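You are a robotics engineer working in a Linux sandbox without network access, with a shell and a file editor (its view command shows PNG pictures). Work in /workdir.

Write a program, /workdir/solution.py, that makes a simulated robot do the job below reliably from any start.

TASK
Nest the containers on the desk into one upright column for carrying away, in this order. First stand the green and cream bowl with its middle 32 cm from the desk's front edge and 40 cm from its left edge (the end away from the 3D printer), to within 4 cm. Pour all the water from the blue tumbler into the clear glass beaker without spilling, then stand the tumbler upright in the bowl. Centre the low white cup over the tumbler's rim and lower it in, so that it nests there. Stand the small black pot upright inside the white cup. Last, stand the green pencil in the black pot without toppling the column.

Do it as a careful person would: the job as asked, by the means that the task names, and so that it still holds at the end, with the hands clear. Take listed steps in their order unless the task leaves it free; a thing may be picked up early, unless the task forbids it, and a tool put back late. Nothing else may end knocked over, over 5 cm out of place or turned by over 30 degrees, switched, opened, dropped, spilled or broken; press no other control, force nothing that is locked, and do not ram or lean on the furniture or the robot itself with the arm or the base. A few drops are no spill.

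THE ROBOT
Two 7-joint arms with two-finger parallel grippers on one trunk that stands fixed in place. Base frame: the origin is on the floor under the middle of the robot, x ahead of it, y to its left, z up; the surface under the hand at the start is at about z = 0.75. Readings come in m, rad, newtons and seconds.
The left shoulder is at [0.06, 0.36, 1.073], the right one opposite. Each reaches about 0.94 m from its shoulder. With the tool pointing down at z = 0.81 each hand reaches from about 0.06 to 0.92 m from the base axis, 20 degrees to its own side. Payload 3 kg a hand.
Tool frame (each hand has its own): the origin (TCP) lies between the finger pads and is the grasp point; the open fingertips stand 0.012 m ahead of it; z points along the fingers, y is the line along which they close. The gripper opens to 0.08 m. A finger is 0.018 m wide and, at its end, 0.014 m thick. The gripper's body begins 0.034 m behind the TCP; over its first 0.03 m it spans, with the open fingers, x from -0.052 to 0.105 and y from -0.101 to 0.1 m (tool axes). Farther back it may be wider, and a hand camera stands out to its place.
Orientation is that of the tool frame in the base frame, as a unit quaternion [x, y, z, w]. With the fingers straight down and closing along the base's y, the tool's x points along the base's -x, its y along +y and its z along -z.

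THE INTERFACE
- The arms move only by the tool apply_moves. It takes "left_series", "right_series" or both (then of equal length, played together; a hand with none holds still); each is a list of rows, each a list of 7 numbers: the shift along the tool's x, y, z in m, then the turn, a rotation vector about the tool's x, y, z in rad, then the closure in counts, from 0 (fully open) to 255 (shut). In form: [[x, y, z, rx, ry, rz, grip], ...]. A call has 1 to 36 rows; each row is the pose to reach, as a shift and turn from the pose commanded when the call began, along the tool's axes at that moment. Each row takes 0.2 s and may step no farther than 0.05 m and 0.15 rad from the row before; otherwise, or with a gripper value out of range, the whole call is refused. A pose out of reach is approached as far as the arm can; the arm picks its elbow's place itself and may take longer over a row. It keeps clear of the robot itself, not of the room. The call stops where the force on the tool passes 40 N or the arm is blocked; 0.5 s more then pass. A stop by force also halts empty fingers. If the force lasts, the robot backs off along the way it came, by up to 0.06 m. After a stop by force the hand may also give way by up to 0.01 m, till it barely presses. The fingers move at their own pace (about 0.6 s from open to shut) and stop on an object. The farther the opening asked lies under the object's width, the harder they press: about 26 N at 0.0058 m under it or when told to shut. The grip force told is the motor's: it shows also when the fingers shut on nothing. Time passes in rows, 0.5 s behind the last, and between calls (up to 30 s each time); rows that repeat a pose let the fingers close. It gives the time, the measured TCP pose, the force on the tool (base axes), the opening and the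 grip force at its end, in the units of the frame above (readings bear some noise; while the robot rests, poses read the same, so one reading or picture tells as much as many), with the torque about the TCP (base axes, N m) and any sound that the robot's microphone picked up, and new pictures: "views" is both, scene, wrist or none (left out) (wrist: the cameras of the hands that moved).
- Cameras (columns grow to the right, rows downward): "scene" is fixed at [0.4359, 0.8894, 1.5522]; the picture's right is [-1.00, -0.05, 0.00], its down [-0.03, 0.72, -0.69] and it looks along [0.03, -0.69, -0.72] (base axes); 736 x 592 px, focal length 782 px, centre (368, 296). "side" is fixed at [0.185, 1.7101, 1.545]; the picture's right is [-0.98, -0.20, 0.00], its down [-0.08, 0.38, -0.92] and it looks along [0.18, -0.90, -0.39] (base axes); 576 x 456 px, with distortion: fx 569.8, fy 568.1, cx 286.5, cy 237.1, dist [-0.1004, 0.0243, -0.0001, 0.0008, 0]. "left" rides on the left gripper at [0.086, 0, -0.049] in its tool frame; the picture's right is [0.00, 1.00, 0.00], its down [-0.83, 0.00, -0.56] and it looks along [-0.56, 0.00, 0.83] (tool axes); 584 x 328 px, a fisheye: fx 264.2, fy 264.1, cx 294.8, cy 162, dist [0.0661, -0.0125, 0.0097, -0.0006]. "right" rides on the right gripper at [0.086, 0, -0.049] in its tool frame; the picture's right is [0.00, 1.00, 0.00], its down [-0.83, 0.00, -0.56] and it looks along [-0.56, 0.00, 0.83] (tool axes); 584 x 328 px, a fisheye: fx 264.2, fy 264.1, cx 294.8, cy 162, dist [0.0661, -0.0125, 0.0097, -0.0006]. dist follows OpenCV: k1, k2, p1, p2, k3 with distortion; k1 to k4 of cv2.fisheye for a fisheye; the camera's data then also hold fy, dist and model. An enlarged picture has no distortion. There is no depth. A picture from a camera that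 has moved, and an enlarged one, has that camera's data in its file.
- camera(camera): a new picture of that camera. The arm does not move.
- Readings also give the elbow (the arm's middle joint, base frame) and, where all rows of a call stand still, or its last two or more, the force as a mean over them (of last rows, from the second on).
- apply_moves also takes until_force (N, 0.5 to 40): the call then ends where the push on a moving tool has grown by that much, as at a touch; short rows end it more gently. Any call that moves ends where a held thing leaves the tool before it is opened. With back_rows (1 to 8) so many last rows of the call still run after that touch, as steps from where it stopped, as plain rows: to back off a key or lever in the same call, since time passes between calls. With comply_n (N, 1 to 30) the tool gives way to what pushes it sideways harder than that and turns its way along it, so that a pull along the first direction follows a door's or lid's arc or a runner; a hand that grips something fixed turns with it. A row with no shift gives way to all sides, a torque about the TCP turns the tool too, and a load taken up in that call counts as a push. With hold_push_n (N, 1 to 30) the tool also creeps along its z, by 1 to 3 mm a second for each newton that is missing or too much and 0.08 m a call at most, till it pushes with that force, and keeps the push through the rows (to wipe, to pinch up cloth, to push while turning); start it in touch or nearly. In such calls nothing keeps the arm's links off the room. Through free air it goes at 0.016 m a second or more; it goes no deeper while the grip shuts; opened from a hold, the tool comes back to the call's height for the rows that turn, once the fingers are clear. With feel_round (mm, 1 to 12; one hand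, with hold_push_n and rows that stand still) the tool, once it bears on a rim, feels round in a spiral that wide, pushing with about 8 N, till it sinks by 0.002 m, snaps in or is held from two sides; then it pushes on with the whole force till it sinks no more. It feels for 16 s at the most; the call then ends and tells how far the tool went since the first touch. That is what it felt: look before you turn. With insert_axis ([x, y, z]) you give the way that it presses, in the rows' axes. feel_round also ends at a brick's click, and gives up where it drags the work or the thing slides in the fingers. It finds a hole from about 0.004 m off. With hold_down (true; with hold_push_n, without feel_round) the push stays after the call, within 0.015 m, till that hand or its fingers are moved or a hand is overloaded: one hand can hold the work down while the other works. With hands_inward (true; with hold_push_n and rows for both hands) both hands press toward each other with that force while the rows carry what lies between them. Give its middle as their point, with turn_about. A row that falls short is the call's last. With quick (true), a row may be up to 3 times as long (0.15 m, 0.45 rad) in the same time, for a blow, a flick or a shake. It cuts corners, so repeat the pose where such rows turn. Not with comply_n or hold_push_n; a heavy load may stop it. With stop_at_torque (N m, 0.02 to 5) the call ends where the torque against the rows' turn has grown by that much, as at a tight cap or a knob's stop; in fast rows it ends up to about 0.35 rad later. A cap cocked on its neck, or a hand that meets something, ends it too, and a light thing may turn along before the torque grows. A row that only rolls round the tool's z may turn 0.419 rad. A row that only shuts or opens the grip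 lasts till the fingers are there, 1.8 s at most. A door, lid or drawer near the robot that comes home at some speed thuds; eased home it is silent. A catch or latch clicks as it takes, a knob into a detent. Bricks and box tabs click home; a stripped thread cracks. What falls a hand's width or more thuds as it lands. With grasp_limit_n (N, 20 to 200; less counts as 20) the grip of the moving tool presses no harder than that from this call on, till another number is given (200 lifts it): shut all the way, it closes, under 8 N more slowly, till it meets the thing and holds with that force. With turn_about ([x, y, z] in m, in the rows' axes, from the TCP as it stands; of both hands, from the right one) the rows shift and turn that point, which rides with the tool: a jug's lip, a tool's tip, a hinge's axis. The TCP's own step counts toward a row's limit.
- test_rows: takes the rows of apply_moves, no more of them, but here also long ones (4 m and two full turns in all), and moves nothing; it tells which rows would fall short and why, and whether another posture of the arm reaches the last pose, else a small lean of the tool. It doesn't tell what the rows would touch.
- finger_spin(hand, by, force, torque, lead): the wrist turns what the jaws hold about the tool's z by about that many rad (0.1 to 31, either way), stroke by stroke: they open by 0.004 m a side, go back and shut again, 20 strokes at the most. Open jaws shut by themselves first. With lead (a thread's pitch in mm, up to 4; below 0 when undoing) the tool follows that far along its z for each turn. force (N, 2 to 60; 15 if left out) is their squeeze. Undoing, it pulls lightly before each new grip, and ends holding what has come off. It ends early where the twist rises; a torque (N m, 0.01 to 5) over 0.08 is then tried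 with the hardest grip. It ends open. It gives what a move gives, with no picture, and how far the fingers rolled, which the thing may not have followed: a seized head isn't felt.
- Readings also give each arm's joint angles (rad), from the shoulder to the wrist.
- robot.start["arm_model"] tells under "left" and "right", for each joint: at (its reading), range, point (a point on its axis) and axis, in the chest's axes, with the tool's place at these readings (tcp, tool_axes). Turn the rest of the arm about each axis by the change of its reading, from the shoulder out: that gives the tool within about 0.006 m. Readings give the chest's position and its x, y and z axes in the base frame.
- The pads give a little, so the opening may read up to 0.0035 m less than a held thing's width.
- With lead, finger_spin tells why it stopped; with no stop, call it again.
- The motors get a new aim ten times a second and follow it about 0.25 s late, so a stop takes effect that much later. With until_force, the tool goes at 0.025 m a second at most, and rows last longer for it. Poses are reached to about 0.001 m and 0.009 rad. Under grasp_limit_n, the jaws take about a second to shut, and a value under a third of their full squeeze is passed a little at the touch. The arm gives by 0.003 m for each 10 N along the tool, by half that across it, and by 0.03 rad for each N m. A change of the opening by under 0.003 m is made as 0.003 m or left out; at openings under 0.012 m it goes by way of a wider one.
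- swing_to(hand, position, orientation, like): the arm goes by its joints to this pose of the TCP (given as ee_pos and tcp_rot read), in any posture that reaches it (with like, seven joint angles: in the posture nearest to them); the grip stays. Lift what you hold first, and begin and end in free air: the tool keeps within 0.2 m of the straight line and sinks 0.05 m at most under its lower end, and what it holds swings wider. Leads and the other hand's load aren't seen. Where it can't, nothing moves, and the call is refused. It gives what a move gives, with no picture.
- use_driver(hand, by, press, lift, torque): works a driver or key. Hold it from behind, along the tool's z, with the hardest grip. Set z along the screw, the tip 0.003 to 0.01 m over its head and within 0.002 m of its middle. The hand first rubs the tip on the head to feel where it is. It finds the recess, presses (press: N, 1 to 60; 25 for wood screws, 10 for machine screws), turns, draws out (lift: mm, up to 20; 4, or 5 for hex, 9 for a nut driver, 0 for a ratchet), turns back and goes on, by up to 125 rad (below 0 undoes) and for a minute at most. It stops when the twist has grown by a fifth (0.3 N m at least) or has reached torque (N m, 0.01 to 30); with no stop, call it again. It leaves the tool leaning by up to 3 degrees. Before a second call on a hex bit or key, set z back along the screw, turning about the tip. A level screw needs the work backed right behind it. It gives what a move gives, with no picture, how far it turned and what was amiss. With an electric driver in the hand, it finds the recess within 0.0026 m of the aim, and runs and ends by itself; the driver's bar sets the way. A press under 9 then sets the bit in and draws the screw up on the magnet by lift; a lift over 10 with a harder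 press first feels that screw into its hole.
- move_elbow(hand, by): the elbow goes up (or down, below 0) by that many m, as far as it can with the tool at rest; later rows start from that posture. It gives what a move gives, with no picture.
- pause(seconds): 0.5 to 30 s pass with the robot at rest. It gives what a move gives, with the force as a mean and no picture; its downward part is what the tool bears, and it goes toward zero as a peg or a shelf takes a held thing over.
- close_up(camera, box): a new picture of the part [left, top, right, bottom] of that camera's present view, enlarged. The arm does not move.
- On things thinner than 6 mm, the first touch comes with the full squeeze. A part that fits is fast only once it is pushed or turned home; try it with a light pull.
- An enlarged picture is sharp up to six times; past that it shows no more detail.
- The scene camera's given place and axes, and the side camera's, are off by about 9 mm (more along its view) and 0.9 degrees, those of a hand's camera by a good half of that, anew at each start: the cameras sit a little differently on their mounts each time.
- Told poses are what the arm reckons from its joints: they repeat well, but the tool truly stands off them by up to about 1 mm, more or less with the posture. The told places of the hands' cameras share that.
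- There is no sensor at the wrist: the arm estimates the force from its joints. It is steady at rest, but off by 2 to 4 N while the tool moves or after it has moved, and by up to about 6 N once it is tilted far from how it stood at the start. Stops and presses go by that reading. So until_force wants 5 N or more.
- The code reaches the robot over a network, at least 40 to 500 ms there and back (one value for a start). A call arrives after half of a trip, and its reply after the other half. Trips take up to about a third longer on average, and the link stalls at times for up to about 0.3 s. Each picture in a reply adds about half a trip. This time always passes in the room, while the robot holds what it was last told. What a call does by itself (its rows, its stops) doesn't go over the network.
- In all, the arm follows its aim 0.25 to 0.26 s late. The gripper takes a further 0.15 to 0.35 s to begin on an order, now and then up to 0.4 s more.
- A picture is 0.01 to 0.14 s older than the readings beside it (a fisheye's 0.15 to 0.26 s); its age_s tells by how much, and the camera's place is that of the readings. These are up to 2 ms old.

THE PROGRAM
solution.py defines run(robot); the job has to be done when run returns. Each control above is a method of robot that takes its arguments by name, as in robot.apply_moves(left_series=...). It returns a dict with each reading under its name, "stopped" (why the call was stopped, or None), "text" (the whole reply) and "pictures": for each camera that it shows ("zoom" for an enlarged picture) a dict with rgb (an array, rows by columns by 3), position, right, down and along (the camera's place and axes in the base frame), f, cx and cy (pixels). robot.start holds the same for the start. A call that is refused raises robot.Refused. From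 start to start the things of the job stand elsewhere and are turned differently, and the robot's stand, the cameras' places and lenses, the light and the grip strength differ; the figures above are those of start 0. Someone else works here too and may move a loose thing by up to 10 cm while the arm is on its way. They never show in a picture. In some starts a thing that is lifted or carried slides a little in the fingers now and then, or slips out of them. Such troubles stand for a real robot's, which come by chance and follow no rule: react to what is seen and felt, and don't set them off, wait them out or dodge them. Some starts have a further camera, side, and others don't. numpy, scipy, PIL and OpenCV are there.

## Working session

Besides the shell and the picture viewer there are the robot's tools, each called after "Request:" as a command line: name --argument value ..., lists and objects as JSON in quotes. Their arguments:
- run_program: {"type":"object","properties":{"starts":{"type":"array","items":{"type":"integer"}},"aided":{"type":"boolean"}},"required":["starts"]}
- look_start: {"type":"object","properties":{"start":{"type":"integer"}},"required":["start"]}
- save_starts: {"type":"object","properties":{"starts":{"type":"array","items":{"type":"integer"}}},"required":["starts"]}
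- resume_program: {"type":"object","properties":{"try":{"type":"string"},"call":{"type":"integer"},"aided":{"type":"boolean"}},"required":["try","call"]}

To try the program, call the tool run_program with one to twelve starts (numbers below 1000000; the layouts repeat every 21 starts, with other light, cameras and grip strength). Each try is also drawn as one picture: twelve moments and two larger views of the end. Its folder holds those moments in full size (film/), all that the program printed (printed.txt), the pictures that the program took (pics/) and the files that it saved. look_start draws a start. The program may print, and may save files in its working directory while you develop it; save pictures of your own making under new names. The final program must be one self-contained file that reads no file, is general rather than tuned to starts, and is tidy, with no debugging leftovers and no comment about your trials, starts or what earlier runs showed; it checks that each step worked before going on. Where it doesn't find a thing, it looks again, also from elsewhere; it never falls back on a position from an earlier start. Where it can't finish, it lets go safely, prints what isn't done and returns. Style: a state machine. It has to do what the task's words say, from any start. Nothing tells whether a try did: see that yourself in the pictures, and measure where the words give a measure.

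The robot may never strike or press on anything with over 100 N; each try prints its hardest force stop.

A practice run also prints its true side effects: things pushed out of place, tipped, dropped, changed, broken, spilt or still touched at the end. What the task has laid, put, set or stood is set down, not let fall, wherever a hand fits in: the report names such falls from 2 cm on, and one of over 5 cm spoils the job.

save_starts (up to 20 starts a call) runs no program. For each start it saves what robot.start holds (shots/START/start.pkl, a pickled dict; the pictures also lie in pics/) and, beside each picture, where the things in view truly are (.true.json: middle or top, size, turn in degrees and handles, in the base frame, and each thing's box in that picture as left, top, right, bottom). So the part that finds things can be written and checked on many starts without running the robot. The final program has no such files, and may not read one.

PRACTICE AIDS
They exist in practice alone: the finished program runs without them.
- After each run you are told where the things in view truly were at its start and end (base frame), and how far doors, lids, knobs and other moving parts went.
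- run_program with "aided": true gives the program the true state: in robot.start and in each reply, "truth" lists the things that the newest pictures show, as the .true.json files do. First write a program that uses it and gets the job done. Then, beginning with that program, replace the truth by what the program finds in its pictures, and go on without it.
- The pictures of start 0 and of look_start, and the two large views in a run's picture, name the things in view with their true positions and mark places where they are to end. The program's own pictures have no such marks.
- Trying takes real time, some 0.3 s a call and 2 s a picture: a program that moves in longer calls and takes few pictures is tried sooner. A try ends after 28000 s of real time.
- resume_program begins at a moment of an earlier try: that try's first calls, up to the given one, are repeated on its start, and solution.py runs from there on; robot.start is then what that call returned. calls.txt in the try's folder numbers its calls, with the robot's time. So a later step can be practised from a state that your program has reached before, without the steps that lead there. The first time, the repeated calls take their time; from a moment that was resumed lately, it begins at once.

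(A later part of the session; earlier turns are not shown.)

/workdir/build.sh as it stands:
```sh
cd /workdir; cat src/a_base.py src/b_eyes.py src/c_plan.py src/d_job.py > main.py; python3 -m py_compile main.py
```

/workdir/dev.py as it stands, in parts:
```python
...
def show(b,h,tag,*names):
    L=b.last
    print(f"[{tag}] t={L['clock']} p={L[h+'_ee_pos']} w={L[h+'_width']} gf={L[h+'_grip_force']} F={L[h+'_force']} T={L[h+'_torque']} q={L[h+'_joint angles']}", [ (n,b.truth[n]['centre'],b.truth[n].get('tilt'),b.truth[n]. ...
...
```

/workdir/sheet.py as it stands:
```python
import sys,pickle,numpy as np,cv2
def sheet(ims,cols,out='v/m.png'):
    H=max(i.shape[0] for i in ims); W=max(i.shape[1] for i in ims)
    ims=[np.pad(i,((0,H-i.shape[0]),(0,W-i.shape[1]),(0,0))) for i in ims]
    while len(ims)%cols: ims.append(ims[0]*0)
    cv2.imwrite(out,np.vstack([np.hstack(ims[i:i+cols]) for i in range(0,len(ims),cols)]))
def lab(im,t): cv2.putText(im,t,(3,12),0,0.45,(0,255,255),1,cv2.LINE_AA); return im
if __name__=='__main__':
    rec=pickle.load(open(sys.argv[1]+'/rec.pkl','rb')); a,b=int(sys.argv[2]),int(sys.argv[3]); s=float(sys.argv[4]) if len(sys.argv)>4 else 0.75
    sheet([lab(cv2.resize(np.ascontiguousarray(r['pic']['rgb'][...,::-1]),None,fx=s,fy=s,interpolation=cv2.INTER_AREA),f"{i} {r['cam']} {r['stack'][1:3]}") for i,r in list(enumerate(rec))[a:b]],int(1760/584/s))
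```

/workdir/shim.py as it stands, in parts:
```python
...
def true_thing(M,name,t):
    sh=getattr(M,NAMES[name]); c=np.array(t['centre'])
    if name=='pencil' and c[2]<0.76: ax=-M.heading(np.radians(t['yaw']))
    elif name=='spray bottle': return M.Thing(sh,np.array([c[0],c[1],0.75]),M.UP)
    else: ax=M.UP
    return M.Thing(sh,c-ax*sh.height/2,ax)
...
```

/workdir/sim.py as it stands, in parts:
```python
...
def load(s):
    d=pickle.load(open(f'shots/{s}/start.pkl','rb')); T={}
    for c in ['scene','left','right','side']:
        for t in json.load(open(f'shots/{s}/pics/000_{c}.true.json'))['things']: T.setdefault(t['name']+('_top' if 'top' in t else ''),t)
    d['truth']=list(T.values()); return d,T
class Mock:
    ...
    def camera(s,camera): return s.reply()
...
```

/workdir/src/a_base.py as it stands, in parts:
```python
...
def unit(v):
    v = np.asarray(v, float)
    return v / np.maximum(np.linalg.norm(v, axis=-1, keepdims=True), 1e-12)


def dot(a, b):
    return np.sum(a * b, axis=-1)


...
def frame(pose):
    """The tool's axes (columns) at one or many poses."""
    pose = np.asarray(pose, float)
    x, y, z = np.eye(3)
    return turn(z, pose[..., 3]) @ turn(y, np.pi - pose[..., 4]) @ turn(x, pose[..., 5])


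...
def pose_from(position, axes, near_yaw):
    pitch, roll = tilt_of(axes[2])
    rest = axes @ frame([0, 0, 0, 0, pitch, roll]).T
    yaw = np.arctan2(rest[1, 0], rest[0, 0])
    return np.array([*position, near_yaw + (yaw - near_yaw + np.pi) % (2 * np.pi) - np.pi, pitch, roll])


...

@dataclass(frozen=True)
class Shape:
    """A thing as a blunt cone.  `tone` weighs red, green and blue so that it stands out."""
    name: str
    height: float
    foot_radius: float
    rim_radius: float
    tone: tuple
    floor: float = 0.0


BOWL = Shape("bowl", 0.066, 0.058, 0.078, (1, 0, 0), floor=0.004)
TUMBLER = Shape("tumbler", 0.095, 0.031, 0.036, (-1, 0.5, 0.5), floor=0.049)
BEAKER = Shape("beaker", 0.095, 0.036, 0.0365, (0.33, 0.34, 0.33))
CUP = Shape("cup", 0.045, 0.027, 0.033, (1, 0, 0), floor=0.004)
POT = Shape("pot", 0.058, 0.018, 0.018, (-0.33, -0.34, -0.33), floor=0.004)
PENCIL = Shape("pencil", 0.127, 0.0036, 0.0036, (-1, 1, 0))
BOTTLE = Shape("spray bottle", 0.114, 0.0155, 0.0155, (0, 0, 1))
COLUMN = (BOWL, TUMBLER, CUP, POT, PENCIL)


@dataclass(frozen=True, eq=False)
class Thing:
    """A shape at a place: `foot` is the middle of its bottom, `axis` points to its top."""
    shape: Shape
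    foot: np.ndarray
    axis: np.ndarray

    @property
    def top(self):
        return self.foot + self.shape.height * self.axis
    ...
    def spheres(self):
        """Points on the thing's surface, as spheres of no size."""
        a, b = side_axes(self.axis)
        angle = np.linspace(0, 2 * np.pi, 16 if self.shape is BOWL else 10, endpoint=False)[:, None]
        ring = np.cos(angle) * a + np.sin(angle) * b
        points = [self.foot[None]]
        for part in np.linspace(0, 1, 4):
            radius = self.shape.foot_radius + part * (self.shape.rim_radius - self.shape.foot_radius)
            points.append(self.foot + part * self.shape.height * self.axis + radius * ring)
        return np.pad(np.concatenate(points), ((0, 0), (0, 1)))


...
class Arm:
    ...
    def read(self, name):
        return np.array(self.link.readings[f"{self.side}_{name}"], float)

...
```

View /workdir/v/m.png

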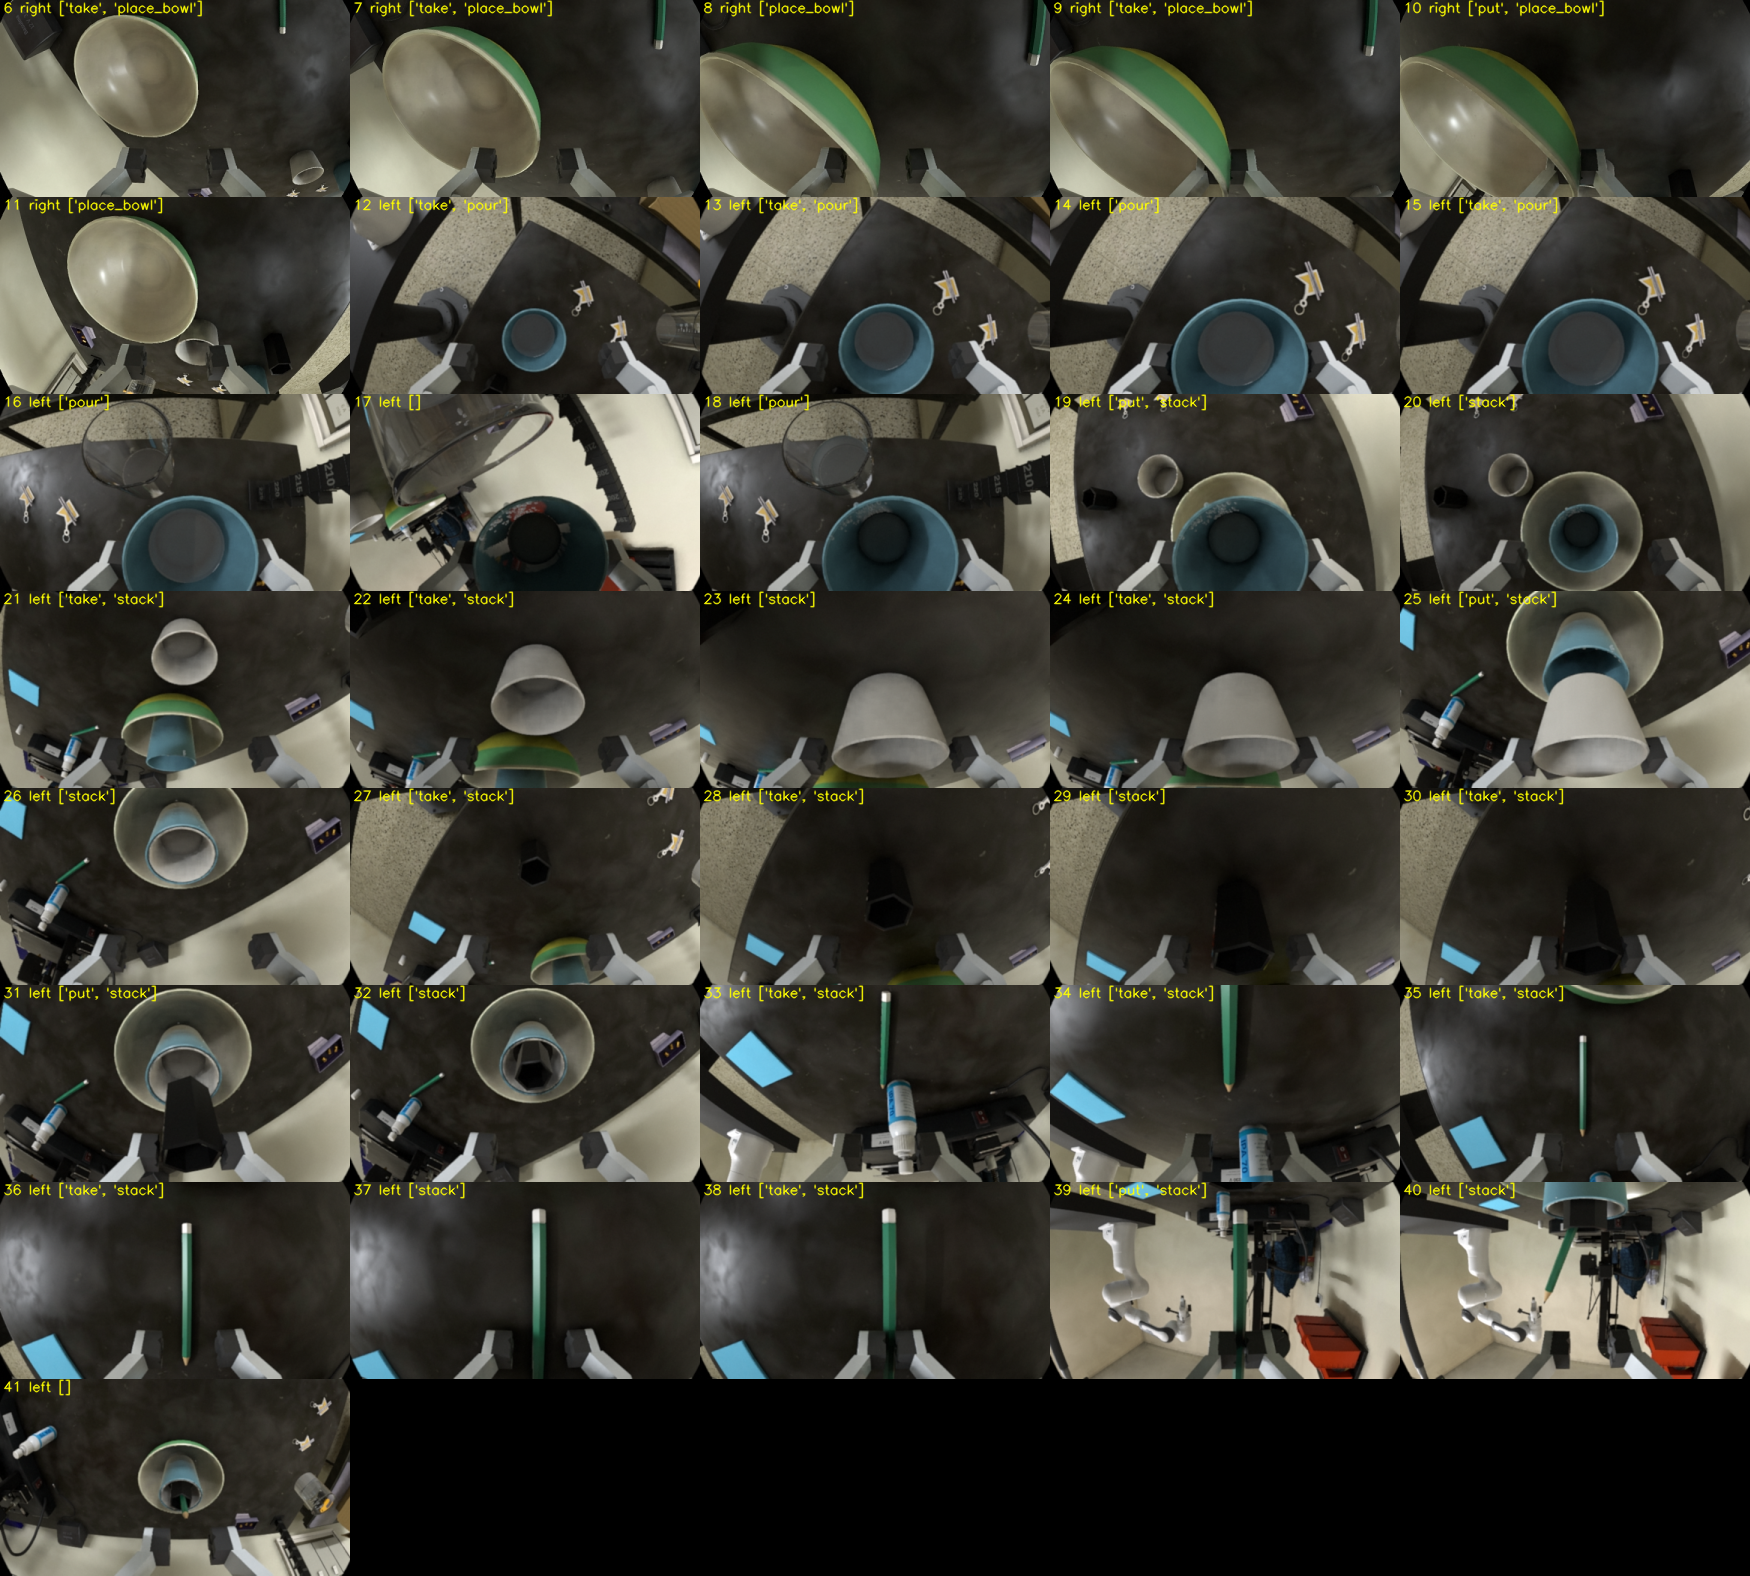

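```bash
cd /workdir && python3 - <<'EOF'
import pickle,numpy as np,cv2
from sheet import *
ims=[]
for run in ('012_start8','012_start3','011_start4'):
    rec=pickle.load(open(f'runs/{run}/rec.pkl','rb'))
    ix=[i for i,r in enumerate(rec) if r['stack'][-1:]==['pour']][-3:]
    for i in ix: ims.append(lab((255*(rec[i]['pic']['rgb'][...,::-1]/255)**0.6).astype(np.uint8).copy(),f'{run} {i}'))
sheet(ims,3)
print(rec[0]['pic'].keys(), rec[20]['truth']['water tumbler'], rec[20]['truth']['lab beaker'])
EOF
```

```text
dict_keys(['position', 'right', 'down', 'along', 'f', 'cx', 'cy', 'fy', 'dist', 'model', 'age_s', 'rgb']) {'name': 'water tumbler', 'centre': [0.671, -0.002, 0.802], 'size': [0.072, 0.07, 0.095], 'yaw': -14.0, 'tilt': 0, 'foot_top_z': [0.754, 0.849]} {'name': 'lab beaker', 'centre': [0.863, 0.068, 0.797], 'size': [0.075, 0.071, 0.095], 'yaw': 88.0, 'tilt': 0, 'foot_top_z': [0.75, 0.845]}
```

View /workdir/v/m.png

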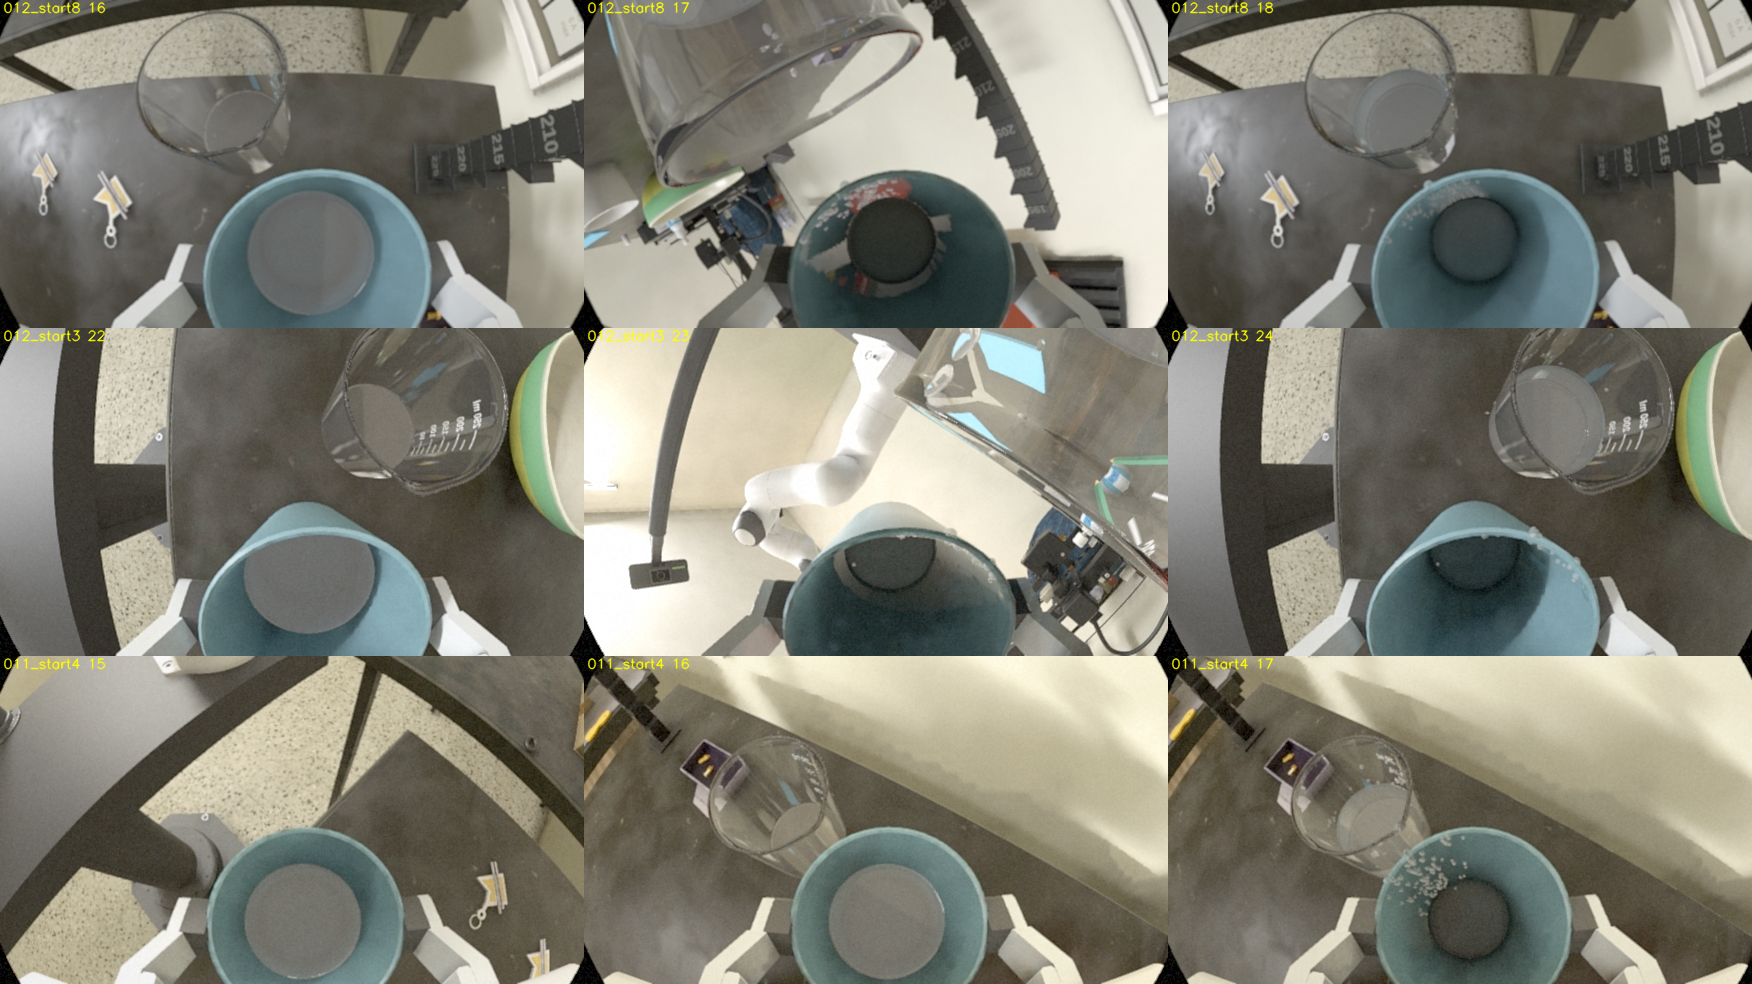

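```bash
cd /workdir && python3 - <<'EOF'
s=open('src/a_base.py').read()
a=s.index("@dataclass(frozen=True)\nclass Shape"); b=s.index("COLUMN = (")
s=s[:a]+'''@dataclass(frozen=True)
class Shape:
    """A thing as a blunt cone.

    `tone` weighs the logarithms of red, green and blue so that it stands out, by `contrast` or
    more, between the heights `seen`.  The next thing of the column rests at the height `floor`.
    """
    name: str
    height: float
    foot_radius: float
    rim_radius: float
    tone: tuple
    contrast: float
    seen: tuple
    floor: float = 0.0

    def radius_at(self, height):
        return self.foot_radius + (self.rim_radius - self.foot_radius) * height / self.height


GREY = (0.33, 0.34, 0.33)
DARK = (-0.33, -0.34, -0.33)
BOWL = Shape("bowl", 0.066, 0.058, 0.077, (1, 0, 0), 0.25, (0.062, 0.066), floor=0.004)
TUMBLER = Shape("tumbler", 0.095, 0.031, 0.036, (-1, 0.5, 0.5), 0.12, (0, 0.095), floor=0.049)
BEAKER = Shape("beaker", 0.095, 0.034, 0.035, GREY, 0.08, (0, 0.095))
CUP = Shape("cup", 0.045, 0.027, 0.033, (1, 0, 0), 0.3, (0, 0.045), floor=0.004)
POT = Shape("pot", 0.058, 0.018, 0.018, DARK, 0.15, (0, 0.058), floor=0.004)
PENCIL = Shape("pencil", 0.127, 0.0036, 0.0036, (-1, 1, 0), 0.15, (0.01, 0.117))
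BOTTLE = Shape("spray bottle", 0.114, 0.0155, 0.0155, (0, 0, 1), 0.3, (0, 0.075))
'''+s[b:]
s=s.replace("""        for part in np.linspace(0, 1, 4):
            radius = self.shape.foot_radius + part * (self.shape.rim_radius - self.shape.foot_radius)
            points.append(self.foot + part * self.shape.height * self.axis + radius * ring)
""","""        for height in np.linspace(0, self.shape.height, 4):
            points.append(self.foot + height * self.axis + self.shape.radius_at(height) * ring)
""")
open('src/a_base.py','w').write(s)
EOF
cat > src/b_eyes.py <<'EOF'


# --------------------------------------------------------------------------------------------
# Seeing

LENS_LIMIT = 1.08
FINGER_PARTS = [[(x, y, z) for x in (-0.0115, 0.0115) for y, z in section] for section in (
    [(0, 0.013), (0.016, 0.013), (0, -0.012), (0.021, -0.012)],
    [(0.002, -0.012), (0.021, -0.012), (0.008, -0.026), (0.03, -0.026), (0.008, -0.05), (0.03, -0.05)])]


def outline(thing, eye, count):
    """Points of a thing's outline as seen from the eye, a point just outside each, and which of
    them show.  The thing may stand for many: its foot and axis can be arrays."""
    shape = thing.shape
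    foot, axis = thing.foot[..., None, :], thing.axis[..., None, :]
    eye_height = dot(eye - foot, axis)
    radial = eye - foot - eye_height[..., None] * axis
    near = unit(radial)
    side = np.cross(axis, near)
    graze = shape.radius_at(eye_height) / np.linalg.norm(radial, axis=-1)

    ring = np.linspace(-np.pi, np.pi, count, endpoint=False)
    flank = np.linspace(*shape.seen, count // 3 + 2)[1:-1]
    flank_angle = np.arccos(np.clip(graze, -1, 1)) + 0 * flank
    angle = np.concatenate([ring + 0 * graze, ring + 0 * graze, flank_angle, -flank_angle], -1)[..., None]
    height = np.concatenate([np.repeat(shape.seen, count), flank, flank])[:, None]
    out = np.cos(angle) * near + np.sin(angle) * side
    points = foot + height * axis + shape.radius_at(height) * out

    wall_shows = np.cos(ring) > graze
    shows = np.concatenate([wall_shows != (eye_height < shape.seen[0]),
                            (wall_shows != (eye_height > shape.seen[1])) | (shape is BEAKER),
                            np.repeat((np.abs(graze) < 1) & (shape is not BOWL), 2 * len(flank), -1)], -1)
    tangent = np.where(np.arange(len(height))[:, None] < 2 * count, np.cross(axis, out), axis)
    normal = unit(np.cross(points - eye, tangent))
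    middle = foot + np.mean(shape.seen) * axis
    return points, normal * np.sign(dot(normal, points - middle))[..., None], shows


class View:
    """One picture of a hand camera.  `mount` is how far that camera sits off its told place and
    axes, as a shift and a turn; the array is shared, so that calibration corrects all views."""

    def __init__(self, picture, mount):
        self.mount = mount
        self.told_place = np.array(picture["position"])
        self.told_axes = np.array([picture["right"], picture["down"], picture["along"]]).T
        self.centre = np.array([picture["cx"], picture["cy"]])
        self.focal = np.array([picture["f"], picture["fy"]])
        self.distortion = [*picture["dist"][::-1], 1]
        self.logs = np.log(cv2.GaussianBlur(picture["rgb"].astype(np.float32), (0, 0), 0.8) + 8)

    @property
    def place(self):
        return self.told_place + self.told_axes @ self.mount[:3]

    def project(self, points, limit=LENS_LIMIT):
        axes = self.told_axes @ Rotation.from_rotvec(self.mount[3:]).as_matrix()
        local = (points - self.place) @ axes
        off_axis = np.sqrt(local[..., :1] ** 2 + local[..., 1:2] ** 2) + 1e-12
        angle = np.arctan2(off_axis, local[..., 2:])
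        bent = np.where(angle < limit, angle * np.polyval(self.distortion, angle * angle), 9.0)
        return self.centre + self.focal * local[..., :2] * (bent / off_axis)

    def hide(self, points):
        """Leave the part of the picture that the points cover out of all judgement."""
        pixels = self.project(np.asarray(points)[:, :3], limit=1.6)
        pixels = pixels[np.linalg.norm(pixels - self.centre, axis=1) < 1000]
        if len(pixels) > 2:
            cover = cv2.fillConvexPoly(np.zeros(self.logs.shape[:2], np.uint8), cv2.convexHull(pixels.astype(np.int32)), 1)
            self.logs = np.where(cv2.dilate(cover, np.ones((7, 7), np.uint8))[..., None], np.float32("nan"), self.logs)

    def sample(self, tone, pixels):
        """The tone at the pixels; not a number where the picture doesn't tell."""
        flat = pixels.astype(np.float32).reshape(-1, 2)
        rows = np.resize(flat, (len(flat) // 4096 + 1, min(len(flat), 4096), 2))
        values = cv2.remap(self.logs @ np.float32(tone), rows, None, cv2.INTER_LINEAR, borderValue=np.nan)
        return values.ravel()[:len(flat)].reshape(pixels.shape[:-1])

    def edges(self, shape, points, normals, reach, stride=1):
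        """How strongly the shape's edge shows at each offset of up to `reach` strides outward from
        the points (1 is a clear edge), and how many pixels the points move for a metre outward."""
        pixels = self.project(points)
        outward = (self.project(points + 1e-4 * normals) - pixels) / 1e-4
        offsets = stride * np.arange(-reach - 1, reach + 2)
        profile = self.sample(shape.tone, pixels[..., None, :] + offsets[:, None] * unit(outward)[..., None, :])
        drop = profile[..., :-2] - profile[..., 2:]
        if shape is BEAKER:
            drop = np.sqrt(ndimage.convolve1d(np.diff(profile) ** 2, [2.0, 2.0], axis=-1)[..., :-2])
        return drop / shape.contrast, np.linalg.norm(outward, axis=-1)
EOF
cat > vt.py <<'EOF'
"""vision test helpers"""
import pickle,glob,numpy as np,cv2,shim,main as M
from sheet import sheet,lab
from scipy.spatial.transform import Rotation as Rot
def load(run): return pickle.load(open(f'runs/{run}/rec.pkl','rb'))
RUNS=sorted(f.split('/')[1] for f in glob.glob('runs/01[12]*/rec.pkl'))
def truth(r):
    return {getattr(M,shim.NAMES[n]):shim.true_thing(M,n,t) for n,t in r['truth'].items() if n in shim.NAMES}
def pose(r):
    h=r['cam']; return M.pose_from(np.array(r['L'][h+'_ee_pos']),Rot.from_quat(r['L'][h+'_tcp_rot']).as_matrix(),0.)
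def view(r,mounts):
    v=M.View(r['pic'],mounts[r['cam']]); p=pose(r); half=r['L'][r['cam']+'_width']/2
    for part in M.FINGER_PARTS:
        for s in(-1,1): v.hide(p[:3]+((np.array(part)+[0,half,0])*[1,s,1])@M.frame(p).T)
    v.rgb=r['pic']['rgb']; return v
def draw(v,things,s=1.5,g=0.6,dots=True):
    im=(255*(v.rgb[...,::-1]/255)**g).astype(np.uint8); m=np.isnan(v.logs[...,0]); im[m]=im[m]//2+np.uint8([60,0,60])
    im=cv2.resize(im,None,fx=s,fy=s,interpolation=cv2.INTER_CUBIC)
    for t in things:
        p,n,sh=M.outline(t,v.place,36)
        for u in v.project(p[sh]):
            if abs(u).max()<2000: cv2.circle(im,tuple((((u+.5)*s-.5)*16).astype(int)),16,(0,0,255),-1,cv2.LINE_AA,4)
    return im
EOF
sh build.sh; python3 - <<'EOF'
from vt import *
rec=load('012_start8'); Z={'left':np.zeros(6),'right':np.zeros(6)}
sheet([draw(view(r,Z),truth(r).values()) for r in rec[:6]],2)
EOF
```

```text
(no output)
```

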